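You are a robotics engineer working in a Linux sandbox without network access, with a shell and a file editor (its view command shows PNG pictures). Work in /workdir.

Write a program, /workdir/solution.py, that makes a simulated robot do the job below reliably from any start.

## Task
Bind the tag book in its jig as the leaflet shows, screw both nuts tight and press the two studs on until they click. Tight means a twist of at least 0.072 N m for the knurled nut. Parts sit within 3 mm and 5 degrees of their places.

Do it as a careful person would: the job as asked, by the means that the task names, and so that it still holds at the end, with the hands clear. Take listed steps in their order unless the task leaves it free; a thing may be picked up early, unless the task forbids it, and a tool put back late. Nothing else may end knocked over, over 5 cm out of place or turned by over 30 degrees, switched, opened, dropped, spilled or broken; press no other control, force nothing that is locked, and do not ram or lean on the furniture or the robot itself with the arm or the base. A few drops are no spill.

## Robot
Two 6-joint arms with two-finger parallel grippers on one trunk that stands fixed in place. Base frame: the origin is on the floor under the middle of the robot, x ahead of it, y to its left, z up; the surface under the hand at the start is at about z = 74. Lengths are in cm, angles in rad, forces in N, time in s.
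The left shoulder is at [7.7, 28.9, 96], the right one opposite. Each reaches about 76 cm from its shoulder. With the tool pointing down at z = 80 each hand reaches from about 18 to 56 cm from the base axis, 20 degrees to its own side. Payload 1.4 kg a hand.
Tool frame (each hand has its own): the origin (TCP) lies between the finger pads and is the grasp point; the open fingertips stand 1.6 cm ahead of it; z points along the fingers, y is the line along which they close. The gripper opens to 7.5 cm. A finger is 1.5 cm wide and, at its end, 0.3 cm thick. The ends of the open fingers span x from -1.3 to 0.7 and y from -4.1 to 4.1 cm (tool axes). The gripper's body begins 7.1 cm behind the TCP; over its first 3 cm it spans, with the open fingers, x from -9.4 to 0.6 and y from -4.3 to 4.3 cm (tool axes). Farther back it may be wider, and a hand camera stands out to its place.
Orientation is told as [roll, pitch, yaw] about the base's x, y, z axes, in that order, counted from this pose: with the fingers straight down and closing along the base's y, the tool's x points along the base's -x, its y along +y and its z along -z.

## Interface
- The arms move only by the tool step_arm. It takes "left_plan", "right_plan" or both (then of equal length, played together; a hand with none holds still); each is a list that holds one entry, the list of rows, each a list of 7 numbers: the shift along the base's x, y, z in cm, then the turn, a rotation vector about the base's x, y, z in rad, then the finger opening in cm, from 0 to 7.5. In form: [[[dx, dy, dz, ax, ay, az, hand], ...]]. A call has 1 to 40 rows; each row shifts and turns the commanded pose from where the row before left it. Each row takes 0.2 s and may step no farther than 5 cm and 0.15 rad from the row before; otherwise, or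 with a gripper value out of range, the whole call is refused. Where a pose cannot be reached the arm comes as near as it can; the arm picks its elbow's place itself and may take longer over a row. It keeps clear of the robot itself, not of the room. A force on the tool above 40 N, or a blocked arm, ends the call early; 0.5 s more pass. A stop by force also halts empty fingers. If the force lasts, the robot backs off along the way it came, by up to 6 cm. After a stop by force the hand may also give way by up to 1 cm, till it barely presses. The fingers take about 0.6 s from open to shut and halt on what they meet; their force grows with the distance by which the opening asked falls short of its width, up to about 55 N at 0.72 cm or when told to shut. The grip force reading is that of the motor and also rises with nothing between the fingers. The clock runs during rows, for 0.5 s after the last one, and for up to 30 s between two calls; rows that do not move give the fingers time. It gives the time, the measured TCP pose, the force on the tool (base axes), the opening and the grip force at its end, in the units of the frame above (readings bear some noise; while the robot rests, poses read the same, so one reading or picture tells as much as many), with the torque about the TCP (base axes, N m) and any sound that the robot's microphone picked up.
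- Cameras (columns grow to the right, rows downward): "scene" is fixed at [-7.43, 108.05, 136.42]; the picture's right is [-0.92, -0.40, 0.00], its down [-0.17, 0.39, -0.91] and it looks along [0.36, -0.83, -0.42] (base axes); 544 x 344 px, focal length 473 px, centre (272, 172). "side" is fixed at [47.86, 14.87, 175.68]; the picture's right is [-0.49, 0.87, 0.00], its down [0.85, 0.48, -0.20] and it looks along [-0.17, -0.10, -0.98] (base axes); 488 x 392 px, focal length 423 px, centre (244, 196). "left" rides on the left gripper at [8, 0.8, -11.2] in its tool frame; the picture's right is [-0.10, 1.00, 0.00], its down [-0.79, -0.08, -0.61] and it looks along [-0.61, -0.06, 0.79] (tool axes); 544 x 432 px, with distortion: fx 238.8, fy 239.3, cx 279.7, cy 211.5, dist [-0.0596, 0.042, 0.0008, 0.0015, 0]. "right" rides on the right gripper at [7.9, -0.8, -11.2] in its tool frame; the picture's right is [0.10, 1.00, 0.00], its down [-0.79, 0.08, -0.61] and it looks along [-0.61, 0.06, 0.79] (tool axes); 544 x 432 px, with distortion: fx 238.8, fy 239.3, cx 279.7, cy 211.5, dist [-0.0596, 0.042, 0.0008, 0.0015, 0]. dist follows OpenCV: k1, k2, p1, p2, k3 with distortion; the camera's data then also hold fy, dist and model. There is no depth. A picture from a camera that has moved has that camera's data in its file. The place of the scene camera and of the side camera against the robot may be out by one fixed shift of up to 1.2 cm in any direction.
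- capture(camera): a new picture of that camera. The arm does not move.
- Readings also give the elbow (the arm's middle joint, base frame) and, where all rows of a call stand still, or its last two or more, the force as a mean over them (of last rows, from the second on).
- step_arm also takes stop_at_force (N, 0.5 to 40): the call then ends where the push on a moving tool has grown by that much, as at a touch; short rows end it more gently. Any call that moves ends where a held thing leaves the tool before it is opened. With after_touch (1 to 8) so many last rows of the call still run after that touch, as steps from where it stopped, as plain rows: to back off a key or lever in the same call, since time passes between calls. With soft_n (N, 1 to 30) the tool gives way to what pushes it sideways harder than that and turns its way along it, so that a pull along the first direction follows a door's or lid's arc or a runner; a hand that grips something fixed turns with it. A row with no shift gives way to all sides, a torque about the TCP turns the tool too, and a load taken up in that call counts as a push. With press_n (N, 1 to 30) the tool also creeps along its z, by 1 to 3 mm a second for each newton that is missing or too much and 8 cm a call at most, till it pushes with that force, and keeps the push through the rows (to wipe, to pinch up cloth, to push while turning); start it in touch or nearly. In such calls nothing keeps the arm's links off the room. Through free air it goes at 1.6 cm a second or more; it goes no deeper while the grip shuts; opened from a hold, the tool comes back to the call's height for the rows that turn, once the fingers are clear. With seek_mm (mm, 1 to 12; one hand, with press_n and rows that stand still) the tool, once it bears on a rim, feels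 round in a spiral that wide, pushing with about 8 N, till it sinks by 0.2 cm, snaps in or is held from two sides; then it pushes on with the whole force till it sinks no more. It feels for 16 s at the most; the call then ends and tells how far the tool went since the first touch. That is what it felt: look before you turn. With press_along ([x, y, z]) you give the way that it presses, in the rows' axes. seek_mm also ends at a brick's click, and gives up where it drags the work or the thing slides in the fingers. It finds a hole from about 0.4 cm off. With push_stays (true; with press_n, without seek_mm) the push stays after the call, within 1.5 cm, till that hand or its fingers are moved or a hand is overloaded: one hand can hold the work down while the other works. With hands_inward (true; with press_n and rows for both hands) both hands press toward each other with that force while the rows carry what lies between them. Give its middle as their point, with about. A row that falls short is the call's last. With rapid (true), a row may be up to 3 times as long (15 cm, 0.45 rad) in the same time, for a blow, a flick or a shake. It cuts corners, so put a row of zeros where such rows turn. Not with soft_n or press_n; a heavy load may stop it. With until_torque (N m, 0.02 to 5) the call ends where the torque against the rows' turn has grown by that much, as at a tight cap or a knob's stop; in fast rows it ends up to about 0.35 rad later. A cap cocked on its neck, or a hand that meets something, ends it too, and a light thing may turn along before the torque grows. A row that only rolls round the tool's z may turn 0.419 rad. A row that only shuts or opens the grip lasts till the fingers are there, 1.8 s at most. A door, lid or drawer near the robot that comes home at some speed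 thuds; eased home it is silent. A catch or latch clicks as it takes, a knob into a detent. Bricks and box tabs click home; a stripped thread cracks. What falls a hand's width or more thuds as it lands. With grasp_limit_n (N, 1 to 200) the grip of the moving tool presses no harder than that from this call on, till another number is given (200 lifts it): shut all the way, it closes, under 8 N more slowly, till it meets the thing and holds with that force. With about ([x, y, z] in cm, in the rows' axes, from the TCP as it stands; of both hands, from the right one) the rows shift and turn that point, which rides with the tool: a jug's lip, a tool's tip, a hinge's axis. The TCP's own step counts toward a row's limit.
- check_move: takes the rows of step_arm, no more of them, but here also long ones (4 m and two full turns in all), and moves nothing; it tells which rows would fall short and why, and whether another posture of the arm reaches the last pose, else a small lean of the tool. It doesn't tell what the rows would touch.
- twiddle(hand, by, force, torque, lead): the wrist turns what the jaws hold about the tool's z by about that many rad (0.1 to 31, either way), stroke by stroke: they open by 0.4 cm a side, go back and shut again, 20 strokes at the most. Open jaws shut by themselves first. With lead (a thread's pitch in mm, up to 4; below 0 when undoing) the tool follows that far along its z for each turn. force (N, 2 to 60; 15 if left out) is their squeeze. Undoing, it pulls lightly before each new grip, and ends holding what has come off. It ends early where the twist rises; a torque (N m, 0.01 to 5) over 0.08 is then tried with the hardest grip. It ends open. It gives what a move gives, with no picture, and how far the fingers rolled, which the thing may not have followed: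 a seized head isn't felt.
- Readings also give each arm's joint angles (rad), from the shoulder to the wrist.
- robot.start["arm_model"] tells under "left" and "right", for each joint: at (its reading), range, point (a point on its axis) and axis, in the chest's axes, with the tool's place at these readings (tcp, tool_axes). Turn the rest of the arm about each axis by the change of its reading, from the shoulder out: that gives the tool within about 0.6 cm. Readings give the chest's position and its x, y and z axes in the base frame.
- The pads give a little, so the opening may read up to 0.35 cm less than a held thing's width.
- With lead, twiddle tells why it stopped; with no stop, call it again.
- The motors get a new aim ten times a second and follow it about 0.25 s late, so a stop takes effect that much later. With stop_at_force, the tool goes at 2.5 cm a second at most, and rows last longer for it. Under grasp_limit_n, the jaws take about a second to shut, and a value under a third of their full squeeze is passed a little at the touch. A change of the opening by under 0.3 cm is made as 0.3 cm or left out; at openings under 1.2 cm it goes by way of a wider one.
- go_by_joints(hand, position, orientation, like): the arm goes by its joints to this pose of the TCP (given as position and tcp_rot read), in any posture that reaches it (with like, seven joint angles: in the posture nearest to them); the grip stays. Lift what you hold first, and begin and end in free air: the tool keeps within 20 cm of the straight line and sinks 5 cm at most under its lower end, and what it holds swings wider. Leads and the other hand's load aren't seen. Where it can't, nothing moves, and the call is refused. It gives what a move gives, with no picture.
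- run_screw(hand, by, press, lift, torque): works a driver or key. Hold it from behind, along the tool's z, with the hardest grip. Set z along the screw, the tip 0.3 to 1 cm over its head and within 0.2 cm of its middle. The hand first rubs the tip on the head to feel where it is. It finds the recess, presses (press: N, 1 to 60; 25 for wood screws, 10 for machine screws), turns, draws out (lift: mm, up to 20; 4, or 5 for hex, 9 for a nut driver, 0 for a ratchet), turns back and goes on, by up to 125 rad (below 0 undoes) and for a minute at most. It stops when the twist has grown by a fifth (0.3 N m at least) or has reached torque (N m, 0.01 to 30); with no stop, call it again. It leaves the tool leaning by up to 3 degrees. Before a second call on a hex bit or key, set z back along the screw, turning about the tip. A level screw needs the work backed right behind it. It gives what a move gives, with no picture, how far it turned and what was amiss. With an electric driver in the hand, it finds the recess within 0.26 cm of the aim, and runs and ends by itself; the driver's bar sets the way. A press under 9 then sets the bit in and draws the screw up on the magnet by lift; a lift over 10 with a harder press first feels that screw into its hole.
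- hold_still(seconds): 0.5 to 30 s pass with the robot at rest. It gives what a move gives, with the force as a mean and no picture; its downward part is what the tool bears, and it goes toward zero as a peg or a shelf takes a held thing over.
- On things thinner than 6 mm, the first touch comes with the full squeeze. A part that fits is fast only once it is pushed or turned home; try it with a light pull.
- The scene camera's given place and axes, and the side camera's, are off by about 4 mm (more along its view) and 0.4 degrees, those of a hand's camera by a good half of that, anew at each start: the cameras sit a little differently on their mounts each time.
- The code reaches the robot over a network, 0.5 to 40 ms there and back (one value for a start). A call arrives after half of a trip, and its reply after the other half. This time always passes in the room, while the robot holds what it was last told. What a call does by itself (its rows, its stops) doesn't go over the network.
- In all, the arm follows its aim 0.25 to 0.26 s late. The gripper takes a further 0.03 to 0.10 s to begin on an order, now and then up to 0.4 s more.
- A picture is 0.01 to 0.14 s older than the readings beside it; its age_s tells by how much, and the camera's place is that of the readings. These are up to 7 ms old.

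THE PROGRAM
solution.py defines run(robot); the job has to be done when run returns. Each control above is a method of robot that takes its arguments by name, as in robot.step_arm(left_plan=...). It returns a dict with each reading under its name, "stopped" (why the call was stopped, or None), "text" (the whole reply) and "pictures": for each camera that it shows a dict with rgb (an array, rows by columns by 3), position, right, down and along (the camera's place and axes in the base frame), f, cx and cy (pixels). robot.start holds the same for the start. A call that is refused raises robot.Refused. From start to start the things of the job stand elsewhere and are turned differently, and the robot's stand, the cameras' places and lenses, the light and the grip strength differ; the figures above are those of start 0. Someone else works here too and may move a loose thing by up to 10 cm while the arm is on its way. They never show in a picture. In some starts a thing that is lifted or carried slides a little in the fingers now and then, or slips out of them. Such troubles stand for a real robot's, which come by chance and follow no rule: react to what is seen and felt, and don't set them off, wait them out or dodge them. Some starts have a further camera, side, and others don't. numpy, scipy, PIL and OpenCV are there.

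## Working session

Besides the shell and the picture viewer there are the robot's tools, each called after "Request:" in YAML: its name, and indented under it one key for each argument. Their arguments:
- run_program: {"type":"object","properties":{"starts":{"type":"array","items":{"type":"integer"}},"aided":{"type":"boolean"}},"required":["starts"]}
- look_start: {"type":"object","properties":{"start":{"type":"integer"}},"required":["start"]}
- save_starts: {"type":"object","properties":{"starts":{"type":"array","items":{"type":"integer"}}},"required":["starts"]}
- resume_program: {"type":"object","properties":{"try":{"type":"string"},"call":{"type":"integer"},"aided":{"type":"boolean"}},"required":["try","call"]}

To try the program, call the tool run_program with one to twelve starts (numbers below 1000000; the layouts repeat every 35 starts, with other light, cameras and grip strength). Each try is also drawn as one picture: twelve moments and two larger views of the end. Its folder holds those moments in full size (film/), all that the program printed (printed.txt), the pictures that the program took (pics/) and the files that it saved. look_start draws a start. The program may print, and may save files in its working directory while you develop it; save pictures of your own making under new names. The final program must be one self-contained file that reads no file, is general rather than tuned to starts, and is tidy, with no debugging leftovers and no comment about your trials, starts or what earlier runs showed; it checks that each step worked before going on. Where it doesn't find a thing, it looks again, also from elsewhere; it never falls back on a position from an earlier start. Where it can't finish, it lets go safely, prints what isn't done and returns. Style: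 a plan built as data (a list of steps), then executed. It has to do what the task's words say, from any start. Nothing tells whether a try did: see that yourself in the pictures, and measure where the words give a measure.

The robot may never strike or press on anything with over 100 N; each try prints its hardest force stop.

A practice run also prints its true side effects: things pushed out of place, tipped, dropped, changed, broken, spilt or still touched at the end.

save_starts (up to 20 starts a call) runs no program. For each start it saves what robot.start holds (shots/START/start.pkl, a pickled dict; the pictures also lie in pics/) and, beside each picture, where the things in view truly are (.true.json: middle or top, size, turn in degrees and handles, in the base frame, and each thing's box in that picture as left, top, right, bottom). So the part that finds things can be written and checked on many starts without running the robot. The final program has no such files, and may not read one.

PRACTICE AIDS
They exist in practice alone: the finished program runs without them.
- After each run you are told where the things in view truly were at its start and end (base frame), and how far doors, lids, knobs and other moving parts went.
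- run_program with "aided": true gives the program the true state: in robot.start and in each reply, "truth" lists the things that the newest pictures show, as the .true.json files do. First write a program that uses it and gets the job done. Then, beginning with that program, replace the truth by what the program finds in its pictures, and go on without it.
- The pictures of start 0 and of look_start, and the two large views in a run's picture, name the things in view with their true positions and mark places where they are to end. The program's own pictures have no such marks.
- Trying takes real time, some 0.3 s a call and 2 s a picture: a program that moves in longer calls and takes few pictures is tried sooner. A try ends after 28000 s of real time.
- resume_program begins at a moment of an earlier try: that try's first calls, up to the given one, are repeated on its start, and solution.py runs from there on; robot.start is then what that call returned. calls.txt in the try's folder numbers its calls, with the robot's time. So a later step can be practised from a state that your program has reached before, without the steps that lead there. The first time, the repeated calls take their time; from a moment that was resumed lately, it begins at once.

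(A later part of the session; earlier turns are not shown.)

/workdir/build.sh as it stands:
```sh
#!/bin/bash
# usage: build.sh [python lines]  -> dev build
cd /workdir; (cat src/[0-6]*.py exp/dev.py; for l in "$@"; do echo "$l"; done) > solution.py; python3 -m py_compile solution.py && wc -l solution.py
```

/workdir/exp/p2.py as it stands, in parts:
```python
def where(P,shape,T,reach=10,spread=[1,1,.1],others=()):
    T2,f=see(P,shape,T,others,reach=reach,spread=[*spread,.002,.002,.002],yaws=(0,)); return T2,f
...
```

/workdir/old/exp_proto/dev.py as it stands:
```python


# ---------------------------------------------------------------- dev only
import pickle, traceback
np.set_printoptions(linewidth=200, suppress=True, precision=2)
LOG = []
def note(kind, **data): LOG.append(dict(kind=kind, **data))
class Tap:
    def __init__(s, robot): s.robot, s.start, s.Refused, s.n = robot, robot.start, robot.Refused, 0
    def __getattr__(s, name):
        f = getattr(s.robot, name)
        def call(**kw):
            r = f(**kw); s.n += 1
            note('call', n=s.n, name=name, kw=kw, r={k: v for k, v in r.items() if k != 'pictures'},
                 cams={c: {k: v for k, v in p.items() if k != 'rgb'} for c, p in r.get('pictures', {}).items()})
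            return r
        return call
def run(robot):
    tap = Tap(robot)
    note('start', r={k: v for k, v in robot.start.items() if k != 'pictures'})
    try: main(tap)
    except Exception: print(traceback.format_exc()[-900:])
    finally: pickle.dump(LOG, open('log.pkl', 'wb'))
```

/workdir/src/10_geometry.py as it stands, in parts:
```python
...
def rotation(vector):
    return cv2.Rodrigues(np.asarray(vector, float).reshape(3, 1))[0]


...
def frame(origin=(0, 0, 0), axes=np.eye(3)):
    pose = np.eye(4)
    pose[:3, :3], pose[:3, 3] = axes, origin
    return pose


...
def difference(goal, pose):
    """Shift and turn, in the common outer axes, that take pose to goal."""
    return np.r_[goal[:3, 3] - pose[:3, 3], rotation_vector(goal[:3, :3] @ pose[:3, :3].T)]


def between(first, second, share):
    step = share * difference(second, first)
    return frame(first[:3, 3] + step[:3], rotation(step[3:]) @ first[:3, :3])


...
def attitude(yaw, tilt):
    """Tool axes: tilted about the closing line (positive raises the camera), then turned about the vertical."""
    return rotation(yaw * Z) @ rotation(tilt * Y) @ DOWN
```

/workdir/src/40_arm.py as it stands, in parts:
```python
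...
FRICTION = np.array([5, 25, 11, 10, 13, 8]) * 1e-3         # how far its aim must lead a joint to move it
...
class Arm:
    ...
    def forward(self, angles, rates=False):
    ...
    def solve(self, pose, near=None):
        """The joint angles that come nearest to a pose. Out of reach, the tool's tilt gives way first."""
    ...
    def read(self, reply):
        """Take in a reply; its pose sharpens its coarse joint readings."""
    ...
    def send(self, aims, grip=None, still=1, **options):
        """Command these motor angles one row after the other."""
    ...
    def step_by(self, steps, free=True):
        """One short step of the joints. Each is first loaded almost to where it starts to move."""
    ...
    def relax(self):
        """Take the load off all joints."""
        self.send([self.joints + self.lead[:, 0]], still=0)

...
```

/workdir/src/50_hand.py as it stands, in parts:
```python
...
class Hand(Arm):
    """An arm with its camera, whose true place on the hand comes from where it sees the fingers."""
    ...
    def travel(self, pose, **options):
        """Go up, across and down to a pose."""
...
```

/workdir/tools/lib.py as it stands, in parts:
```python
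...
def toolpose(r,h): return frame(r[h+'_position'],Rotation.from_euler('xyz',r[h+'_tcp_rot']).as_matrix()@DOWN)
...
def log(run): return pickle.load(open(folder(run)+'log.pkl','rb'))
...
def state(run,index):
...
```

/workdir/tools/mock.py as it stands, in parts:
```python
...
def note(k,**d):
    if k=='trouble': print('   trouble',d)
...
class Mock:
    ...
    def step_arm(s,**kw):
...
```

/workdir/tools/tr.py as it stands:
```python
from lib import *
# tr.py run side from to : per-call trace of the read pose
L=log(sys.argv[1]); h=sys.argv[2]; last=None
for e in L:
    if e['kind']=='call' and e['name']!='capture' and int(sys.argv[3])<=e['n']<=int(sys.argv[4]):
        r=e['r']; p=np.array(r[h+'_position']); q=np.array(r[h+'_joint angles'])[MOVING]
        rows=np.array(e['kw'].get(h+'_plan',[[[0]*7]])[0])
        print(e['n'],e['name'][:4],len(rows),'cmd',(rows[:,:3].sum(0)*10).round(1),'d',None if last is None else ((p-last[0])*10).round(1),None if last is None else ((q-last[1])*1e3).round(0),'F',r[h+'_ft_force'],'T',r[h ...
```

```bash
cd /workdir/tools; python tr.py 026:2 left 100 108 | cut -c1-200; python - <<'EOF'
from lib import *
L=log('026:2'); print([(e['n'],e['r']['left_joint angles'][3]) for e in L if e['kind']=='call' and e['n']>86])
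D=[e for e in log('026:35') if e['kind']=='data'][0]['D']
np.set_printoptions(precision=0)
for k in list(range(0,24))+list(range(44,60))+list(range(88,110)):
    t,a,q,st=D[k]
    print(k,t,'want',None if st is None else (st[[1,3,4,5]]*1e3),'dq',None if t=='go' else ((q-D[k-1][2])*1e3).round()+0,'lag',((a-q)*1e3).round()+0, q[2].round(2) if t=='go' else '')
EOF
```

```text
100 step 6 cmd [ 5.6 -5.2  4.2] d None None F [-1.7, 2.0, 2.9] T [0.06, -0.05, -0.01] 7.49  
101 step 6 cmd [7.1 1.6 1.6] d [ 2.7 -0.8 -6.8] [  0.  22. -20.  -7.   2.  -6.] F [-0.4, 1.2, 0.5] T [-0.04, 0.11, 0.02] 7.49  
102 step 6 cmd [-0.6 -5.8  2.6] d [ 3.6 -4.2 11.7] [  0. -17.   9. -24. -16.  -5.] F [-0.3, 1.8, 2.0] T [0.01, -0.03, 0.12] 7.49  
103 step 1 cmd [ 1.8  3.  10.8] d [ 4.9 -2.2 18.9] [ -2. -19. -17. -11.   0.   0.] F [-1.3, 0.6, 3.1] T [0.0, -0.05, 0.0] 7.49  
104 step 6 cmd [-0.2  0.1 -2. ] d [-21.3  10.3 -60. ] [ 0. 47. 75. 47. -2.  0.] F [-17.8, 10.4, -3.3] T [-0.03, -0.04, 0.01] 7.49  
105 step 6 cmd [-7.4  7.  -6.1] d [-2.1  2.8  1.9] [  0.  19. -54.  48.   7.  -7.] F [0.0, 0.1, -2.8] T [-0.01, 0.14, 0.06] 7.49  
106 step 6 cmd [1.8 0.3 0.5] d [ 7.5 -2.3 15.1] [  0.  -2. -39.  -9.   6.   0.] F [-0.2, 0.0, -3.0] T [-0.03, 0.13, 0.03] 7.49  
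107 step 6 cmd [-10.9   1.   -3.9] d [ -81.2   40.1 -118.6] [  0. 128. 131. 211.   1.  -7.] F [-24.0, 11.2, 3.8] T [0.05, -0.33, 0.07] 7.49 stopped in row 6 (left hand): the arm was blocked; the comma
[(87, 0.707), (88, 0.705), (89, 0.318), (90, 0.333), (91, 0.347), (92, 0.272), (93, 0.262), (94, 0.255), (95, 0.225), (96, 0.239), (97, 0.243), (98, 0.264), (99, 0.262), (100, 0.257), (101, 0.237), (102, 0.246), (103, 0.229), (104, 0.304), (105, 0.25), (106, 0.211), (107, 0.342)]
0 go want None dq None lag [  1.  20. -14.  -9. -15. -13.] 1.51
1 step want [-8.  0.  0.  0.] dq [ 0. -3. -1. -3. -4. -6.] lag [  1. -23. -13.  -6. -12.  -7.] 
2 step want [  0.   2.  16. -16.] dq [ -1.  -1.   0.   1.   8. -14.] lag [  3. -22. -13.   9.  15.  -6.] 
3 step want [ 0. -4. -4. 16.] dq [ 1.  0. -1. -1. -1.  7.] lag [  2. -22. -12. -10. -12.  12.] 
4 step want [ 0. -8. -2.  2.] dq [ 0.  0. -2. -2.  0.  7.] lag [  2. -22.  -9. -14. -14.   6.] 
5 step want [16.  0.  0.  0.] dq [  0.  11.  -2. -11.  -3.   0.] lag [  2.  22.  -8.  -3. -11.   5.] 
6 step want [ 0.  4.  4. 16.] dq [-1.  3.  0.  1.  1.  9.] lag [ 2. 19. -7. 10. 12. 10.] 
7 step want [  0.  -4. -16.  -2.] dq [  0.   2.   0.  -2. -13.   4.] lag [  2.  17.  -7.  -9. -11.   6.] 
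8 step want [ 0. -2. -8.  4.] dq [1. 0. 0. 0. 0. 2.] lag [  1.  17.  -7. -11. -17.   8.] 
9 step want [-16.   0.   0.   0.] dq [ 0. -2. -4.  0. -6.  0.] lag [  1. -31.  -3. -11. -11.   8.] 
10 still want None dq [ 0.  0.  0.  0. -1.  0.] lag [  1. -30.  -3. -11. -10.   8.] 
11 step want [  0.  -4.  -2. -16.] dq [ 0. -4.  0. -2.  0. -7.] lag [  1. -27.  -2. -12. -12. -12.] 
12 step want [ 0.  8.  4. -8.] dq [  0.  -1.   0.   4.   3. -12.] lag [  2. -26.  -2.  10.  11.  -7.] 
13 step want [ 0.  2. -4. 16.] dq [ 1. -1.  0.  6. -3.  8.] lag [  1. -25.  -2.   6. -11.  11.] 
14 relax want None dq [-1.  1. -1.  1.  1. -1.] lag [ 1. -1.  1. -1. -1.  1.] 
15 step want [-8.  0.  0.  0.] dq [-2. -2.  1. -1.  0.  0.] lag [  3. -24.  -1.   1.   0.   0.] 
16 step want [  0.  -8.  -4. -16.] dq [ 3.  0. -1. -4.  0. -7.] lag [  0. -25.   0. -10. -14. -12.] 
17 step want [  0. -16.   4.   2.] dq [ 0.  0.  0. -8.  7. -3.] lag [  0. -25.   0. -15.   7.  -9.] 
18 step want [0. 4. 4. 2.] dq [ 0. -1.  0. -1.  2. -1.] lag [  1. -23.   0.  13.  12.  -8.] 
19 step want [-8.  0.  0.  0.] dq [-1. -1.  0.  6. -1. -2.] lag [  1. -29.   0.   7.  12.  -6.] 
20 step want [ 0.  8. 16. -4.] dq [ 0. -3.  0.  7. 13. -4.] lag [  1. -26.  -1.   8.  12.  -6.] 
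21 still want None dq [0. 0. 0. 4. 1. 1.] lag [  0. -26.   0.   4.  11.  -6.] 
22 step want [ 0. -8.  8.  8.] dq [ 0.  0. -1. -5.  8.  9.] lag [  0. -26.   1.  -9.  10.   4.] 
23 step want [  0.   2.   8. -16.] dq [-2. -1.  0.  1.  2. -9.] lag [  2. -25.   0.   9.  15. -10.] 
44 go want None dq None lag [ -5.  27. -24.  16. -16. -10.] 0.73
45 step want [-8.  0.  0.  0.] dq [  0.  -3. -13.  10.  -4.  -3.] lag [ -4. -23. -12.   6. -12.  -8.] 
46 step want [ 0.  4. -8.  2.] dq [  0.   1. -14.  14.  -5.  -2.] lag [ -4. -24.   3.  -3. -13.  -6.] 
47 step want [ 0.  4. -8.  2.] dq [ 1. -2.  5.  0.  0.  0.] lag [ -5. -22.  -2.  11. -19.  -6.] 
48 step want [ 0. -4.  2.  8.] dq [-1.  1. -3.  1.  2.  5.] lag [ -4. -23.   1. -12.  10.   7.] 
49 step want [8. 0. 0. 0.] dq [  0.   1.  12. -17.   0.   3.] lag [ -3.  25. -12.   4.  10.   5.] 
50 step want [  0. -16.  -4.   8.] dq [  0.   5.  -3. -16.  -2.   2.] lag [ -4.  21.  -9.  -5. -12.  11.] 
51 step want [ 0. -4. 16. -8.] dq [  0.   0.   0. -13.   9.  -2.] lag [ -3.  21.  -9.   1.  14. -11.] 
52 step want [ 0. 16. -2.  2.] dq [-1.  2. -3. 15. -3. -3.] lag [-3. 19. -6.  5. -9. -8.] 
53 step want [-4.  0.  0.  0.] dq [ 0. -3.  2.  1.  0. -2.] lag [ -3. -20.  -8.   5.  -9.  -6.] 
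54 still want None dq [0. 0. 0. 0. 0. 0.] lag [ -3. -19.  -8.   5.  -9.  -6.] 
55 step want [  0.  -4. -16.  16.] dq [ 0.  1. -8. -2. -7. 15.] lag [ -3. -20.   0.  -9. -16.   4.] 
56 step want [ 0. -2.  2.  4.] dq [ 0. -2.  3. -9.  1.  4.] lag [ -2. -19.  -2.  -1.  11.   5.] 
57 step want [ 0. -8. -8. -4.] dq [  0.  -3.  14. -24.  -1.  -1.] lag [ -3. -16. -16.   9. -16.  -9.] 
58 relax want None dq [ 1.  2. -3.  2.  0.  1.] lag [-1. -2.  3. -2.  0. -1.] 
59 step want [-8.  0.  0.  0.] dq [ 1. -2.  8. -4.  0.  0.] lag [ -1. -24.  -6.   2.   0.   0.] 
88 go want None dq None lag [  5.  42. -64.  26. -15. -10.] 0.29
89 step want [8. 0. 0. 0.] dq [  0.  26.  47. -25.  -2.  -1.] lag [   5.   23. -111.   52.  -12.   -9.] 
90 step want [ 0.  2. -4. 16.] dq [  1.  -2. -26.   5.  -1.  17.] lag [  4.  24. -84.  48. -14.   3.] 
91 step want [ 0. -4. -4. 16.] dq [  1.  -7. -39. -34.  -4.   7.] lag [  3.  31. -46.  23. -14.  12.] 
92 step want [  0. -16.  -2.  -8.] dq [  0.  36.   7. -39.  -2.  -3.] lag [  3.  -5. -53.  19. -13. -10.] 
93 step want [-16.   0.   0.   0.] dq [ -1. -25. -31.   3.  -2.  -3.] lag [  4.  -8. -22.  16. -11.  -8.] 
94 step want [  0.   4.  16. -16.] dq [  0. -48.  96. -36.   5.  -9.] lag [   4.   40. -118.   56.   18.  -12.] 
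95 step want [ 0. -4. -4. -4.] dq [  0. -15. -43. -48.  -1.  -4.] lag [  4.  55. -74.  37. -13. -11.] 
96 step want [ 0.  2. -4.  2.] dq [ 0. 15. 28. -8. -1.  1.] lag [   3.   40. -103.   46.  -15.  -12.] 
97 step want [-8.  0.  0.  0.] dq [  0. -68. -47.  18.  -1.  -1.] lag [  3.  41. -56.  28. -14. -11.] 
98 still want None dq [ 0.  0. -3.  0.  0.  1.] lag [  4.  41. -53.  28. -14. -11.] 
99 step want [  0. -16.  -8.   8.] dq [  0.  32.  21. -48.  -8.   4.] lag [  3.   9. -74.  27. -12.   9.] 
100 step want [ 0. -8.  2. -8.] dq [  0. -10. -25. -34.   1.  -2.] lag [  3.  19. -49.  19.  11. -11.] 
101 step want [  0. -16. -16.  -4.] dq [  0.  -7. -28. -31.  -9.  -6.] lag [  3.  25. -21.  10. -14.  -8.] 
102 relax want None dq [ -2. -10.  70. -24.   0.   1.] lag [  2.  10. -70.  24.   0.  -1.] 
103 step want [2. 0. 0. 0.] dq [  0. -18.   7. -21.   0.   0.] lag [  2.  39. -77.  45.   0.   0.] 
104 step want [  0.   8.   8. -16.] dq [ 0.  3. -6.  4.  3. -5.] lag [  2.  37. -71.  47.  14. -14.] 
105 step want [ 0. -8.  8.  2.] dq [  0.  -2.   2. -37.   2.  -6.] lag [  2.  39. -74.  22.  18.  -8.] 
106 step want [ 0.  8. -4. -8.] dq [  1.  -2.  44. -26.   0.  -2.] lag [   1.   41. -117.   54.  -13.  -12.] 
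107 step want [2. 0. 0. 0.] dq [ 0.  0.  0. -3.  0.  0.] lag [   0.   42. -117.   58.  -13.  -12.] 
108 step want [ 0. -2.  8.  8.] dq [  0.   6. -57. -31.   8.   4.] lag [  1.  37. -60.  22.   9.   9.] 
109 still want None dq [0. 0. 0. 0. 0. 0.] lag [  1.  37. -60.  21.   9.   9.] 
```

```bash
cd /workdir; cat > exp/e32.py <<'EOF'
def main(robot):
    h=Hand(robot,'left'); rng=np.random.default_rng(1)
    h.learn=lambda *a:None
    def raw(rows): h.read(robot.step_arm(left_plan=[[list(map(float,r))+[h.grip] for r in rows]]))
    def lag(): return ((h.aim-h.joints)*1e3).round().astype(int).tolist()
    e=np.array([0,0,0,0,0,.0001]); p=np.array([0,0,.01,0,0,0]); big=np.array([0,0,0,0,0,.002])
    for pos,yaw,tilt in (([42,6,86],-1.57,-.35),([52,6,86],-1.57,-.35)):
        T=frame(pos,attitude(yaw,tilt)); h.travel(T); print('go',lag(),h.joints[2])
        for k in range(4):
            st=np.zeros(6); st[3:]=rng.choice([-1,1],3)*.016
            h.step_by(st); out=[lag()]
            for rows in ([0*e]*4,[0*e]*4,[e,-e]*2,[p,-p]*2,[big,-big]*2): raw(rows); out.append(lag())
            print(np.sign(st[3:]),*out)
EOF
./build.sh "$(cat exp/e32.py)"
```

```text
1563 solution.py
```

Request:
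run_program:
  starts: [35]

```text
start 35: the program ran to its end; ended at 74 s after 50 calls; force stops 0; side effects: none; picture: runs/027_start35/film.png
truly, at the start (base frame, cm): spacer bar middle [46.1, 40.1, 75.0], turned -91.0 degrees; pink page middle [46.7, 29.0, 76.0], turned -87.0 degrees; spacer bar middle [34.5, -25.5, 75.0], turned -105.0 degrees; cream page middle [37.2, -14.6, 76.0], turned -104.0 degrees; spacer bar middle [36.9, 39.6, 75.0], turned -85.0 degrees; gold page middle [37.6, 28.4, 76.0], turned -87.0 degrees; spacer bar middle [43.4, -27.7, 75.0], turned -99.0 degrees; teal front cover middle [46.1, -16.8, 75.9], turned -104.0 degrees; knurled nut middle [52.9, 26.3, 75.3], turned -87.0 degrees; knurled nut middle [52.6, -15.3, 75.3], turned -104.0 degrees; red rose stud middle [53.2, 32.9, 75.6], turned -87.0 degrees; blue jewel stud middle [51.6, -21.8, 75.3], turned -104.0 degrees; back cover middle [47.0, 6.0, 78.2], turned -90.0 degrees; binding jig middle [47.0, 6.0, 74.8], turned -90.0 degrees; page tray middle [43.5, 32.8, 74.7], turned -87.0 degrees; cover tray middle [42.2, -20.0, 74.7], turned -104.0 degrees
truly, at the end (base frame, cm): spacer bar middle [46.1, 40.1, 75.0], turned -91.0 degrees; pink page middle [46.7, 29.0, 76.0], turned -87.0 degrees; spacer bar middle [34.5, -25.5, 75.0], turned -105.0 degrees; cream page middle [37.2, -14.6, 76.0], turned -104.0 degrees; spacer bar middle [36.9, 39.6, 75.0], turned -85.0 degrees; gold page middle [37.6, 28.4, 76.0], turned -87.0 degrees; spacer bar middle [43.4, -27.7, 75.0], turned -99.0 degrees; teal front cover middle [46.1, -16.8, 75.9], turned -104.0 degrees; knurled nut middle [52.9, 26.3, 75.3], turned -87.0 degrees; knurled nut middle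 [52.6, -15.3, 75.3], turned -104.0 degrees; red rose stud middle [53.2, 32.9, 75.6], turned -87.0 degrees; blue jewel stud middle [51.6, -21.8, 75.3], turned -104.0 degrees; back cover middle [47.0, 6.0, 78.2], turned -90.0 degrees; binding jig middle [47.0, 6.0, 74.8], turned -90.0 degrees; tag book leaflet middle [69.4, 4.5, 87.3], turned -91.0 degrees; page tray middle [43.5, 32.8, 74.7], turned -87.0 degrees
go [2, 18, -13, -7, -15, -12] 1.5091676087767647
[-1.  1.  1.] [2, 18, -12, -7, 12, 9] [2, 18, -11, -7, 12, 9] [2, 17, -11, -7, 12, 9] [2, 17, -11, -7, 12, 9] [2, 17, -11, -7, 12, 9] [2, 17, -10, -8, 12, 9]
[ 1. -1. -1.] [2, 16, -9, 10, -15, -11] [2, 16, -9, 10, -13, -9] [2, 16, -9, 11, -13, -9] [2, 16, -9, 11, -13, -9] [2, 16, -9, 11, -13, -9] [2, 16, -9, 11, -13, -8]
[ 1.  1. -1.] [2, 15, -7, 4, 14, -11] [2, 15, -7, 4, 15, -10] [1, 15, -6, 4, 14, -10] [1, 15, -6, 4, 14, -10] [1, 15, -6, 4, 13, -10] [1, 15, -6, 4, 13, -9]
[-1.  1. -1.] [2, 15, -6, -12, 9, -12] [2, 14, -5, -12, 9, -12] [1, 13, -4, -13, 9, -12] [1, 13, -4, -13, 9, -11] [1, 13, -4, -12, 8, -11] [1, 13, -4, -12, 8, -11]
go [-5, 19, -8, 8, -14, -9] 0.7148097372297835
[-1.  1. -1.] [-6, 18, -4, -14, 7, -8] [-5, 18, -3, -15, 8, -8] [-5, 17, -2, -15, 8, -8] [-5, 17, -2, -15, 8, -8] [-5, 17, -1, -15, 8, -8] [-4, 19, -6, -2, 8, -7]
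[-1.  1.  1.] [-4, 18, -5, -8, 12, 8] [-4, 18, -5, -8, 12, 8] [-4, 18, -5, -8, 12, 8] [-4, 18, -5, -8, 12, 8] [-4, 17, -4, -7, 12, 6] [-3, 17, -3, -6, 12, 7]
[-1. -1.  1.] [-4, 17, -4, -4, -20, 6] [-4, 17, -4, -4, -20, 6] [-4, 17, -4, -4, -20, 7] [-4, 17, -5, -4, -20, 7] [-4, 17, -5, -4, -19, 7] [-4, 16, -5, -4, -19, 7]
[1. 1. 1.] [-3, 16, -5, 14, 12, 8] [-3, 16, -5, 14, 12, 7] [-3, 16, -5, 14, 12, 7] [-3, 16, -5, 14, 12, 7] [-2, 15, -4, 10, 12, 7] [-2, 14, -3, 9, 12, 7]
64 s
```

```bash
cd /workdir; cat runs/027_start35/printed.txt
```

```text
go [2, 18, -13, -7, -15, -12] 1.5091676087767647
[-1.  1.  1.] [2, 18, -12, -7, 12, 9] [2, 18, -11, -7, 12, 9] [2, 17, -11, -7, 12, 9] [2, 17, -11, -7, 12, 9] [2, 17, -11, -7, 12, 9] [2, 17, -10, -8, 12, 9]
[ 1. -1. -1.] [2, 16, -9, 10, -15, -11] [2, 16, -9, 10, -13, -9] [2, 16, -9, 11, -13, -9] [2, 16, -9, 11, -13, -9] [2, 16, -9, 11, -13, -9] [2, 16, -9, 11, -13, -8]
[ 1.  1. -1.] [2, 15, -7, 4, 14, -11] [2, 15, -7, 4, 15, -10] [1, 15, -6, 4, 14, -10] [1, 15, -6, 4, 14, -10] [1, 15, -6, 4, 13, -10] [1, 15, -6, 4, 13, -9]
[-1.  1. -1.] [2, 15, -6, -12, 9, -12] [2, 14, -5, -12, 9, -12] [1, 13, -4, -13, 9, -12] [1, 13, -4, -13, 9, -11] [1, 13, -4, -12, 8, -11] [1, 13, -4, -12, 8, -11]
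go [-5, 19, -8, 8, -14, -9] 0.7148097372297835
[-1.  1. -1.] [-6, 18, -4, -14, 7, -8] [-5, 18, -3, -15, 8, -8] [-5, 17, -2, -15, 8, -8] [-5, 17, -2, -15, 8, -8] [-5, 17, -1, -15, 8, -8] [-4, 19, -6, -2, 8, -7]
[-1.  1.  1.] [-4, 18, -5, -8, 12, 8] [-4, 18, -5, -8, 12, 8] [-4, 18, -5, -8, 12, 8] [-4, 18, -5, -8, 12, 8] [-4, 17, -4, -7, 12, 6] [-3, 17, -3, -6, 12, 7]
[-1. -1.  1.] [-4, 17, -4, -4, -20, 6] [-4, 17, -4, -4, -20, 6] [-4, 17, -4, -4, -20, 7] [-4, 17, -5, -4, -20, 7] [-4, 17, -5, -4, -19, 7] [-4, 16, -5, -4, -19, 7]
[1. 1. 1.] [-3, 16, -5, 14, 12, 8] [-3, 16, -5, 14, 12, 7] [-3, 16, -5, 14, 12, 7] [-3, 16, -5, 14, 12, 7] [-2, 15, -4, 10, 12, 7] [-2, 14, -3, 9, 12, 7]
64 s
```

```bash
cd /workdir; cat > exp/e33.py <<'EOF'
def main(robot):
    h=Hand(robot,'left'); rng=np.random.default_rng(1); D=[]
    h.learn=lambda *a:None
    E=np.eye(6)
    for p,(pos,yaw,tilt) in enumerate((([44,6,86],-1.57,-.35),([52,6,86],-1.57,-.35))):
        T=frame(pos,attitude(yaw,tilt)); h.travel(T); h.relax(); h.send([],still=3); home=h.joints.copy()
        for k in range(72):
            v=k%4; st=np.zeros(6); st[3:]=np.sign(home-h.joints+rng.normal(0,.012,6))[3:]*rng.uniform(.004,.012,3)
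            b=h.joints.copy(); aim=b+st+np.sign(st)*FRICTION; half=b+np.sign(st)*FRICTION*.8; d=E[1]*[0,.005,.012,.012][v]
            if v==0: h.send([half,aim],still=2)
            elif v<3: h.send([half+d,aim-d,aim+d,aim],still=0)
            else: h.send([half+d,aim-d,aim+d,aim-d,aim+d,aim],still=0)
            D.append((p,v,st,h.joints-b,h.aim-h.joints))
    note('data',D=D); np.set_printoptions(precision=1)
    for p in range(2):
        for v in range(4):
            S=[d for d in D if d[0]==p and d[1]==v]; L=np.array([d[4]*np.where(d[2],np.sign(d[2]),1) for d in S])*1e3; M=np.array([d[3]-d[2] for d in S])*1e3
            print(p,v,'lag',L.mean(0)[3:],L.std(0)[3:],'others moved',M.std(0)[:3])
EOF
./build.sh "$(cat exp/e33.py)"
```

```text
1568 solution.py
```

Request:
run_program:
  starts: [35]

```text
start 35: the program ran to its end; ended at 216 s after 150 calls; force stops 0; side effects: book back is still touched; picture: runs/028_start35/film.png
truly, at the start (base frame, cm): spacer bar middle [46.1, 40.1, 75.0], turned -91.0 degrees; pink page middle [46.7, 29.0, 76.0], turned -87.0 degrees; spacer bar middle [34.5, -25.5, 75.0], turned -105.0 degrees; cream page middle [37.2, -14.6, 76.0], turned -104.0 degrees; spacer bar middle [36.9, 39.6, 75.0], turned -85.0 degrees; gold page middle [37.6, 28.4, 76.0], turned -87.0 degrees; spacer bar middle [43.4, -27.7, 75.0], turned -99.0 degrees; teal front cover middle [46.1, -16.8, 75.9], turned -104.0 degrees; knurled nut middle [52.9, 26.3, 75.3], turned -87.0 degrees; knurled nut middle [52.6, -15.3, 75.3], turned -104.0 degrees; red rose stud middle [53.2, 32.9, 75.6], turned -87.0 degrees; blue jewel stud middle [51.6, -21.8, 75.3], turned -104.0 degrees; back cover middle [47.0, 6.0, 78.2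], turned -90.0 degrees; binding jig middle [47.0, 6.0, 74.8], turned -90.0 degrees; page tray middle [43.5, 32.8, 74.7], turned -87.0 degrees; cover tray middle [42.2, -20.0, 74.7], turned -104.0 degrees
truly, at the end (base frame, cm): spacer bar middle [46.1, 40.1, 75.0], turned -91.0 degrees; pink page middle [46.7, 29.0, 76.0], turned -87.0 degrees; spacer bar middle [34.5, -25.5, 75.0], turned -105.0 degrees; cream page middle [37.2, -14.6, 76.0], turned -104.0 degrees; spacer bar middle [36.9, 39.6, 75.0], turned -85.0 degrees; gold page middle [37.6, 28.4, 76.0], turned -87.0 degrees; spacer bar middle [43.4, -27.7, 75.0], turned -99.0 degrees; teal front cover middle [46.1, -16.8, 75.9], turned -104.0 degrees; knurled nut middle [52.9, 26.3, 75.3], turned -87.0 degrees; knurled nut middle [52.6, -15.3, 75.3], turned -104.0 degrees; red rose stud middle [53.2, 32.9, 75.6], turned -87.0 degrees; blue jewel stud middle [51.6, -21.8, 75.3], turned -104.0 degrees; back cover middle [47.0, 6.0, 78.2], turned -89.0 degrees; binding jig middle [47.0, 6.0, 74.8], turned -90.0 degrees; page tray middle [43.5, 32.8, 74.7], turned -87.0 degrees; tag book leaflet middle [69.4, 4.5, 87.3], turned -91.0 degrees
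0 0 lag [11.5 13.9  9.3] [3.5 2.  2.3] others moved [0.8 0.4 0.8]
0 1 lag [ 8.  13.8  9.7] [4.  1.8 2. ] others moved [0.6 0.5 0.7]
0 2 lag [ 8.3 12.1  8.5] [3.5 1.9 2.3] others moved [0.5 0.4 0.7]
0 3 lag [ 6.3 10.9  6.8] [3.3 1.  1.8] others moved [0.9 0.4 0.5]
1 0 lag [14.3 13.   8.3] [6.1 2.8 2.3] others moved [0.6 0.8 3.9]
1 1 lag [ 5.7 12.5  9.3] [8.6 2.3 2.3] others moved [0.6 0.8 6.5]
1 2 lag [10.3 13.4  9. ] [5.2 2.5 2.3] others moved [0.6 0.6 3.6]
1 3 lag [ 9.7 13.2  7.2] [4.7 1.9 2. ] others moved [0.4 0.7 3.7]
165 s
```

```bash
cd /workdir/tools; nproc; cat > d8.py <<'EOF'
from lib import *
import itertools,multiprocessing as mp
np.set_printoptions(precision=1)
h=state('024:35',1).worker; h.shift=np.zeros(3)
def prep(run,hi):
    L=log(run); h.read(L[0]['r']); cmd=toolpose(L[0]['r'],'left'); q0=h.joints.copy(); out=[]
    for e in L:
        if e['kind']=='call' and e['name']=='step_arm' and e['n']<=hi:
            ps=[]
            for row in np.array(e['kw']['left_plan'][0]):
                new=frame(cmd[:3,3]+row[:3].round(2),rotation(row[3:6])@cmd[:3,:3]); ps.append((between(cmd,new,.5),new,row[:6].any())); cmd=new
            h.read(e['r']); out.append((ps,h.joints.copy()))
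    return q0,out
RUNS=[prep('028:35',76),prep('026:35',88)]
def sim(par):
    tp,tr,w,lam,sub,least=par; R=[[] for _ in range(6)]; W=np.r_[[.01]*3,[w]*3]
    for q0,calls in RUNS:
        a=q0.copy(); last=q0
        for ps,q in calls:
            a0=a.copy()
            for mid,P,moves in ps:
                for T in ([mid,P] if sub else [P]) if moves else []:
                    for it in range(30):
                        F,J=h.forward(a,True); e=difference(T,F)
                        if it>=least and np.linalg.norm(e[:3])<tp and np.linalg.norm(e[3:])<tr: break
                        J=J*W[:,None]; a=a+J.T@np.linalg.solve(J@J.T+lam**2*np.eye(6),e*W)
            for j in (3,4,5):
                way=np.sign(q[j]-last[j])
                if len(ps)<=6 and abs(q[j]-last[j])>.004 and (a-a0)[j]*way>0: R[j].append((a[j]-q[j])*way)
            last=q
    return [1e3*np.std(R[j]) for j in (3,4,5)]
if __name__=='__main__':
    P=[(1e-4,1e-5,.3,.001,0,0)]+list(itertools.product((.05,.1,.2),(.005,.01,.02),(.1,.3,1),(.02,.05,.1),(0,1),(0,)))
    res=mp.Pool().map(sim,P); print('exact',np.array(res[0]))
    for k in np.argsort([np.linalg.norm(r) for r in res])[:12]: print(P[k],np.array(res[k]))
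EOF
time OMP_NUM_THREADS=1 python d8.py
```

```text
2
exact [4.4 2.4 2.4]
(0.0001, 1e-05, 0.3, 0.001, 0, 0) [4.4 2.4 2.4]
(0.05, 0.005, 0.3, 0.05, 0, 0) [4.4 2.4 2.5]
(0.05, 0.005, 0.3, 0.02, 0, 0) [4.4 2.4 2.5]
(0.05, 0.01, 0.3, 0.05, 0, 0) [4.4 2.4 2.6]
(0.05, 0.01, 0.3, 0.02, 0, 0) [4.4 2.4 2.6]
(0.05, 0.02, 0.3, 0.02, 0, 0) [4.4 2.4 2.6]
(0.05, 0.02, 0.3, 0.05, 0, 0) [4.4 2.4 2.6]
(0.05, 0.005, 0.1, 0.02, 0, 0) [4.4 2.3 2.5]
(0.05, 0.01, 0.1, 0.02, 0, 0) [4.4 2.3 2.5]
(0.05, 0.02, 0.1, 0.02, 0, 0) [4.4 2.3 2.5]
(0.05, 0.02, 1, 0.02, 0, 0) [4.4 2.4 2.5]
(0.05, 0.01, 1, 0.02, 0, 0) [4.4 2.4 2.5]
real	0m25.648s
user	0m49.743s
sys	0m0.074s
```

```bash
cd /workdir/tools; python ev.py 024:19 371 470 fit,peck,trouble | cut -c1-140; python ev.py 024:67 1052 1135 fit,peck | cut -c1-140 | tail -32
```

```text
  371 inspect JIG 0.95/227  [52.14, 16.13, 75.36] [0, -1, 0, 2, 5, -2]
  371 inspect COVER 0.79/254  [52.14, 16.31, 80.04] [0, 2, 2, -4, -1, 26]
  371 inspect COVER 0.79/253  [52.14, 16.31, 80.04] [0, 2, -1, -3, -1, 26]
  371 inspect COVER 0.46/147  [52.15, 16.05, 80.08] [0, -1, -4, -12, -16, 24]
  375 fit_loose nut 0.95/58 1.00 [59.36, -7.3, 74.16] [3, 1, -4, 0, 0, 0]
  388 take_hold NUT 0.72/44  [59.25, -7.35, 74.47] [3, 0, 0, 0, 0, 0]
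  400 take_hold NUT 0.83/50  [59.12, -7.48, 74.63] [0, -1, 0, 0, 0, 0]
  408 take_hold NUT 0.75/46  [59.11, -7.45, 74.49] [-2, 0, 0, 0, 0, 0]
  411 check_load NUT 0.92/23  [58.98, -7.55, 83.01] [0, 0, 0, 0, 0, 0]
  421 fit_loose nut 0.35/22 0.00 [42.04, 8.46, 74.09] [22, -2, 1, 0, 0, 0]
  425 fit_loose nut 0.84/54 1.00 [42.29, 17.77, 73.81] [0, 0, -1, 0, 0, 0]
  434 take_hold NUT 0.87/53  [42.18, 17.87, 74.04] [1, 0, 0, 0, 0, 0]
  437 check_load NUT 0.82/18  [41.9, 17.93, 83.46] [0, 0, 0, 0, 0, 0]
  440 check_load NUT 0.78/18  [54.03, 16.05, 81.45] [0, -1, 0, 0, 0, 0]
  440 line_up COVER 0.71/170  [52.18, 16.4, 79.94] [1, 3, 1, 2, -6, 29]
  445 PECK nut False calls 5 rubs 0 [ 0.2  0.4  0.  20.3  2.6  4.6]
  447 check_load NUT 0.78/18  [54.23, 16.65, 81.36] [0, 0, 0, 0, 0, 0]
  447 line_up COVER 0.72/174  [52.22, 16.45, 80.03] [0, 0, 1, 1, 0, 4]
  452 PECK nut False calls 5 rubs 0 [ 0.4 -0.3 -0.2 15.  -0.7  0.3]
  454 check_load NUT 0.75/18  [54.3, 16.47, 81.72] [0, 0, 0, 0, 0, 0]
  454 line_up COVER 0.69/171  [52.21, 16.44, 80.0] [0, 0, 0, -2, 0, -2]
  459 PECK nut False calls 5 rubs 0 [-0.   0.2 -1.2 20.4  3.   2.5]
  461 check_load NUT 0.73/16  [54.18, 16.4, 81.69] [0, 0, 0, 0, 0, 0]
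  461 line_up COVER 0.69/171  [52.21, 16.44, 80.03] [0, 0, 0, 2, -1, 2]
  469 PECK nut False calls 8 rubs 0 [ 0.3  0.2 -0.2 30.3 -2.   2.4]
  1052 inspect JIG 0.98/61  [42.02, 1.3, 75.56] [1, -1, 2, 9, 2, 2]
  1052 inspect ROSE 0.70/28  [41.68, -3.72, 80.17] [0, 0, -2, 0, 0, 0]
  1052 inspect ROSE 0.45/18  [41.68, -3.77, 80.65] [0, -1, 0, 0, 0, 0]
  1052 inspect ROSE 0.50/20  [41.8, -3.66, 80.98] [0, 1, 1, 0, 0, 0]
  1056 fit_loose jewel stud 0.91/78 1.00 [48.81, -30.45, 74.46] [-3, 1, -1, 0, 0, 0]
  1062 take_hold JEWEL 0.83/69  [48.97, -30.43, 74.34] [0, 0, 0, 0, 0, 0]
  1065 check_load JEWEL 0.69/29  [48.83, -30.42, 83.1] [0, 0, 0, 0, 0, 0]
  1065 check_load JEWEL 0.95/38  [48.66, -30.44, 83.3] [-2, 0, 2, -20, -50, 0]
  1075 fit_loose jewel stud 0.71/61 0.00 [30.12, -5.37, 74.19] [3, 0, 2, 0, 0, 0]
  1093 fit_loose jewel stud 0.64/56 1.00 [30.15, -5.33, 74.34] [-7, 7, -3, 0, 0, 0]
  1105 take_hold JEWEL 0.65/55  [30.1, -5.36, 74.3] [0, 0, 0, 0, 0, 0]
  1108 check_load JEWEL 0.74/31  [30.04, -5.11, 83.22] [1, 0, 0, 0, 0, 0]
  1111 check_load JEWEL 0.78/32  [41.37, -7.82, 81.13] [-1, 0, 0, 0, 0, 0]
  1111 line_up COVER 0.80/106  [41.99, 1.32, 79.99] [-1, 0, -1, -1, -8, -11]
  1114 PECK jewel stud False calls 3 rubs 0 [-0.1 -0.2  0.3  1.4 10.2  0.9]
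  1116 check_load JEWEL 0.63/26  [41.37, -8.05, 81.2] [0, 0, 0, 0, 0, 0]
  1116 check_load JEWEL 0.93/40  [41.22, -7.88, 81.44] [-2, 0, 2, -6, -50, 0]
  1116 line_up COVER 0.79/103  [42.03, 1.3, 80.16] [0, 0, 2, 2, 2, 3]
  1122 PECK jewel stud False calls 6 rubs 0 [  0.2  -0.3   0.8 -49.4 -33.9  -1.7]
  1124 check_load JEWEL 0.95/41  [41.56, -8.14, 81.09] [0, 0, 0, 0, 0, 0]
  1124 line_up COVER 0.79/104  [42.04, 1.34, 80.19] [0, 0, 0, 1, 1, 1]
  1127 PECK jewel stud False calls 3 rubs 0 [ -0.3  -0.1   1.6 -50.7 -36.7  -2.2]
  1129 check_load JEWEL 0.87/39  [41.52, -8.13, 81.16] [0, 0, 0, 0, 0, 0]
  1129 line_up COVER 0.77/104  [42.05, 1.34, 80.19] [0, 0, 0, -3, 0, -2]
  1132 PECK jewel stud False calls 3 rubs 0 [ -1.6   1.3  -2.5 -34.2 -35.1   1.7]
  1134 check_load JEWEL 0.86/38  [41.33, -7.68, 81.87] [0, 0, 0, 0, 0, 0]
  1134 line_up COVER 0.84/114  [42.08, 1.34, 80.12] [0, 0, -1, 2, -4, 2]
```

```bash
cd /workdir/tools; cat sn.py; cat ../src/30_picture.py
```

```text
from lib import *
# sn.py run scale half cols n:SHAPE[:k] ... fits by call number
L=log(sys.argv[1]); pics=pictures(sys.argv[1],L); ims=[]
for a in sys.argv[5:]:
    p=a.split(':'); F=[e for e in L if e['kind']=='fit' and e['n']==int(p[0]) and e['shape']==p[1]]
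    e=F[int(p[2])] if len(p)>2 else max(F,key=lambda e:e['backed'])
    ims.append(showfit(pics,e,float(sys.argv[2]),int(sys.argv[3])))
grid(ims,int(sys.argv[4]),'../v/a.png')


# ---------------------------------------------------------------- pictures

EDGE_NOISE = 0.6        # px; covers the errors that neighbouring samples share
WIDE, NARROW = (6, 5, 4, 3, 2.5, 2, 1.5, 1.5), (2.5, 2, 2, 1.5, 1.5)       # px searched for edges, round by round


def varied(pose, middle, twist):
    """A pose in the camera's frame, turned about its middle and moved along the line of sight to that."""
    moved = pose @ frame(middle) @ nudge(twist) @ frame(-middle)
    sight, there = unit(carry(pose, middle)), carry(moved, middle)
    return shifted(moved, sight * (sight @ there) - there)


class Fit:
    """A shape's pose, with the share and the number of its edge points that the picture backs."""

    def __init__(self, pose, information=np.zeros((6, 6)), backed=0.0, count=0):
        self.pose, self.information, self.backed, self.count = pose, information, backed, count


class Picture:
    """One picture of a hand camera."""

    def __init__(self, data, camera=np.eye(4)):
        self.rgb, self.camera, self.table_tint = data["rgb"].astype(np.float32), camera, None
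        self.height, self.width = self.rgb.shape[:2]
        self.focal = np.array([data["f"], data.get("fy", data["f"])])
        self.centre = np.array([data["cx"], data["cy"]]) - 0.5
        self.distortion = np.array(data.get("dist", np.zeros(5)), float)
        self.blind = np.zeros(self.rgb.shape[:2], np.uint8)
        smooth = cv2.GaussianBlur(self.rgb, (0, 0), 0.9)
        self.slopes = cv2.Sobel(smooth, -1, 1, 0) / 8, cv2.Sobel(smooth, -1, 0, 1) / 8

    def project(self, points):
        depth = np.maximum(points[..., 2], 0.5)
        x, y = points[..., 0] / depth, points[..., 1] / depth
        k1, k2, p1, p2, k3 = self.distortion
        r = np.minimum(x * x + y * y, 3.0)
        gain = 1 + r * (k1 + r * (k2 + r * k3))
        return self.centre + self.focal * np.stack([x * gain + 2 * p1 * x * y + p2 * (r + 2 * x * x),
                                                    y * gain + p1 * (r + 2 * y * y) + 2 * p2 * x * y], -1)

    def sample(self, pixels):
        pixels = pixels.astype(np.float32)
        return cv2.remap(self.rgb, pixels[..., 0], pixels[..., 1], cv2.INTER_CUBIC, borderMode=cv2.BORDER_REPLICATE)

    def blank_gripper(self, mount, opening):
        """Mark the pixels that the hand's own fingers and body cover."""
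        finger = np.vstack([FINGER[4:], FINGER[:4]])
        for points in [GRIPPER_BODY] + [finger_points(part, opening, side) for side in (-1, 1)
                                        for part in (finger[[0, 1, 2, 3, 4, 9, 10]],
                                                     np.vstack([FINGER[[1, 2, 8, 10]], FINGER_ROOT]))]:
            pixels = self.project(carry(inverse(mount), points))
            cv2.fillConvexPoly(self.blind, cv2.convexHull(np.round(pixels).astype(np.int32)), 1)
        self.blind = cv2.dilate(self.blind, cv2.getStructuringElement(cv2.MORPH_ELLIPSE, (7, 7)))

    def shows(self, pixels, border=4):
        column, row = np.moveaxis(np.round(pixels).astype(int), -1, 0)
        inside = (column >= border) & (column < self.width - border) & (row >= border) & (row < self.height - border)
        return inside & (self.blind[row * inside, column * inside] == 0)

    def outline(self, shape, pose, others=()):
        """The shape's visible edge points, their pixels and the normals of the edges there."""
        edges = shape.edges(inverse(pose)[:3, 3], self.focal[0])
        points = carry(pose, edges[:, :3])
        pixels = self.project(points)
        seen = self.shows(pixels) & (points[:, 2] > 2)
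        for other, its_pose in others:
            back = inverse(its_pose)
            seen &= ~other.hides(carry(back, points), back[:3, 3], 0.12)
        along = self.project(points + 0.01 * edges[:, 3:] @ pose[:3, :3].T) - pixels
        return edges[seen, :3], pixels[seen], unit(along[seen])[:, ::-1] * [1, -1]

    def align(self, shape, pose, others, reach):
        """Slide the outline over the picture; gives the pose at which it lies on the strongest edges."""
        points, pixels, normals = self.outline(shape, pose, others)
        if len(points) < 12:
            return pose
        every = max(1, len(points) // 150)
        pixels, normals = pixels[::every], normals[::every]
        shifts = np.mgrid[-reach:reach + 1, -reach:reach + 1].reshape(2, -1).T
        column, row = np.moveaxis(np.round(pixels).astype(int) + shifts[:, None], -1, 0)
        column, row = np.clip(column, 0, self.width - 1), np.clip(row, 0, self.height - 1)
        across = self.slopes[0][row, column] * normals[:, :1] + self.slopes[1][row, column] * normals[:, 1:]
        strength = np.sqrt((across ** 2).sum(-1))
        scores = (strength / (strength + 6) * (1 - self.blind[row, column])).mean(1)
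        scores *= 1 - 0.08 * (shifts ** 2).sum(1) / reach ** 2
        depth = carry(pose, points)[:, 2].mean()
        return shifted(pose, np.r_[shifts[scores.argmax()] * depth / self.focal, 0])

    def edge_offsets(self, pixels, normals, reach):
        """How far along each normal the nearest clear edge lies, and whether there is one."""
        steps = np.arange(-reach - 1, reach + 1.01, 0.5)
        track = pixels[:, None] + steps[:, None] * normals[:, None]
        aside = 0.7 * normals[:, None, ::-1] * [1, -1]
        profile = (self.sample(track) + self.sample(track + aside) + self.sample(track - aside)) / 3
        slope = np.linalg.norm(profile[:, 2:] - profile[:, :-2], axis=2)
        before, here, after = slope[:, :-2], slope[:, 1:-1], slope[:, 2:]
        steps = steps[2:-2]
        worth = (here >= before) * (here >= after) * here / (here + 12) * np.exp(-0.5 * (steps / reach) ** 2)
        best = np.arange(len(pixels)), worth.argmax(1)
        fine = 0.25 * (before[best] - after[best]) / np.minimum(before[best] - 2 * here[best] + after[best], -1e-6)
        return steps[best[1]] + np.clip(fine, -0.5, 0.5), (worth[best] > 0) & (here[best] > 6)

    def refine(self, shape, pose, guess, spread, others, reaches):
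        """Draw a pose, in the camera's frame, onto the picture's edges."""
        prior = np.diag(1 / np.square(spread))
        result = Fit(pose)
        for reach in reaches:
            points, pixels, normals = self.outline(shape, pose, others)
            if len(points) < 12:
                return Fit(pose)
            offsets, clear = self.edge_offsets(pixels, normals, reach)
            rates = np.stack([((self.project(carry(pose @ nudge(1e-4 * axis), points)) - pixels) * normals).sum(1)
                              for axis in np.eye(6)], 1) / 1e-4
            astray, step = twist_of(inverse(guess) @ pose), np.zeros(6)
            for scale in (reach / 2, reach / 4, reach / 5):
                weights = clear / (1 + ((offsets - rates @ step) / scale) ** 2) ** 2 / EDGE_NOISE ** 2
                information = rates.T @ (weights[:, None] * rates)
                step = np.linalg.solve(information + prior, rates.T @ (weights * offsets) - prior @ astray)
            pose = pose @ nudge(step)
            good = clear & (np.abs(offsets - rates @ step) < 0.6)
            result = Fit(pose, information, good.mean(), int(good.sum()))
        return result

    def fit(self, shape, expected, spread, reach, others=(), tries=12):
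        """Find a shape within reach pixels of its expected pose, from up to so many first guesses.
        spread: how far the pose may be out, along and about its own axes. others: (shape, pose) of what may hide it."""
        back = inverse(self.camera)
        guess, others = back @ expected, [(other, back @ pose) for other, pose in others]
        best, dice = Fit(guess), np.random.default_rng(1)
        for count in range(tries):
            if count == 0:
                start, reaches = self.align(shape, guess, others, reach), WIDE if reach > 8 else NARROW
            elif count == 1:
                start, reaches = guess, NARROW
            elif count % 2:
                aside = np.r_[2.5 * unit(dice.normal(size=2)) * carry(best.pose, shape.middle)[2] / self.focal, 0]
                start, reaches = shifted(best.pose, aside), NARROW
            else:
                start = varied(best.pose if count % 4 else guess, shape.middle, dice.normal(size=6) * spread * 0.6)
                start, reaches = self.align(shape, start, others, min(reach, 5) if count % 4 else reach), WIDE[2:]
            fit = self.refine(shape, start, guess, spread, others, reaches)
            best = fit if fit.backed > best.backed + 0.02 else best
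            if best.backed > 0.93:
                break
        best.pose = self.camera @ best.pose
        return best

    def tints_at(self, points):
        """The tints at a grid of points, and which of them the picture shows."""
        seen = carry(inverse(self.camera), points)
        pixels = self.project(seen)
        return tints(self.sample(pixels)), self.shows(pixels) & (seen[..., 2] > 3)

    def plan_view(self, area, height):
        """A level grid over an area (least and greatest x and y), with its tints and which of them show."""
        x, y = np.mgrid[area[0]:area[1]:CELL, area[2]:area[3]:CELL]
        points = np.stack([x, y, 0 * x + height], -1)
        return (points, *self.tints_at(points))

    def common_tint(self, area):
        """The tint of the well-lit table."""
        _, found, shown = self.plan_view(area, TABLE)
        found = found[shown]
        return np.median(found[found[:, 2] > np.median(found[:, 2])], axis=0)

    def resembles(self, kind, pose, others=()):
        """Whether enough shows of the face of a thing at this pose, and it has the tint of its kind."""
        face = carry(pose, kind.face)
        found, shown = (row[0] for row in self.tints_at(face[None]))
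        for other, its_pose in others:
            back = inverse(its_pose)
            shown &= ~other.hides(carry(back, face), carry(back, self.camera[:3, 3]), 0)
        if shown.mean() < 0.3:
            return False
        return (np.abs(np.median(found[shown], axis=0) - self.table_tint - kind.tint) < kind.leeway).all()

    def candidates(self, kind, area, level):
        """Poses at which a face of the kind's size and tint stands out from what is round it, the best first."""
        points, found, shown = self.plan_view(area, level + kind.height)
        shown = shown.astype(np.float32)
        alike = (kind.likeness(found - self.table_tint) * shown).astype(np.float32)
        best, best_yaw = np.zeros(shown.shape), np.zeros(shown.shape)
        for yaw in [0] if kind.round else np.arange(0, np.pi, 0.8 / kind.radius):
            face, band = kind.stencil(yaw)
            face_sum, face_shown, band_sum, band_shown = (
                cv2.filter2D(image, -1, stencil / stencil.sum(), borderType=cv2.BORDER_CONSTANT)
                for stencil in (face, band) for image in (alike, shown))
            score = face_sum / np.maximum(face_shown, 0.7) - band_sum / np.maximum(band_shown, 0.3)
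            best_yaw, best = np.where(score > best, yaw, best_yaw), np.maximum(score, best)
        for _ in range(5):
            cell = np.unravel_index(best.argmax(), best.shape)
            if best[cell] < 0.15:
                return
            yield upright(points[cell] - kind.height * Z, best_yaw[cell])
            best[np.linalg.norm(points - points[cell], axis=-1) < max(2.5, 0.7 * kind.radius)] = 0

    def fit_loose(self, kind, expected, reach, others=(), tries=12):
        """Fit a thing that lies somewhere near its expected pose; backed is 0 if it has the wrong tint."""
        spread = [1.5, 1.5, 0.3, 0.003, 0.003, 0.003] if kind.round else [1.5, 1.5, 1, 0.05, 0.05, 0.12]
        fit = self.fit(kind.shape, expected, spread, reach, others, tries)
        fit.backed *= self.resembles(kind, fit.pose, others)
        return fit

    def search(self, kind, area, level, others=()):
        """The fits of all things of a kind that stand in an area at about this level, the best first."""
        fits = []
        for middle in self.candidates(kind, area, level):
            ends = (0,) if kind.round or kind is SPACER_BAR else (0, np.pi)
            poses = [middle @ upright((0, 0, 0), end) @ frame(-kind.middle) for end in ends]
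            fits += [max((self.fit_loose(kind, pose, 9, others, 7) for pose in poses), key=lambda fit: fit.backed)
                     ] if self.resembles(kind, poses[0], others) else []
        return sorted((fit for fit in fits if fit.backed > kind.sure), key=lambda fit: -fit.backed)
```

```bash
cd /workdir/tools; python sn.py 024:19 4 60 3 440:NUT 440:COVER 454:NUT 454:COVER 371:COVER 437:NUT; cp ../v/a.png ../v/b.png; python sn.py 024:67 4 60 3 1111:JEWEL 1116:JEWEL:0 1116:JEWEL:1 1111:COVER 1108:JEWEL 1105:JEWEL
```

```text
(no output)
```

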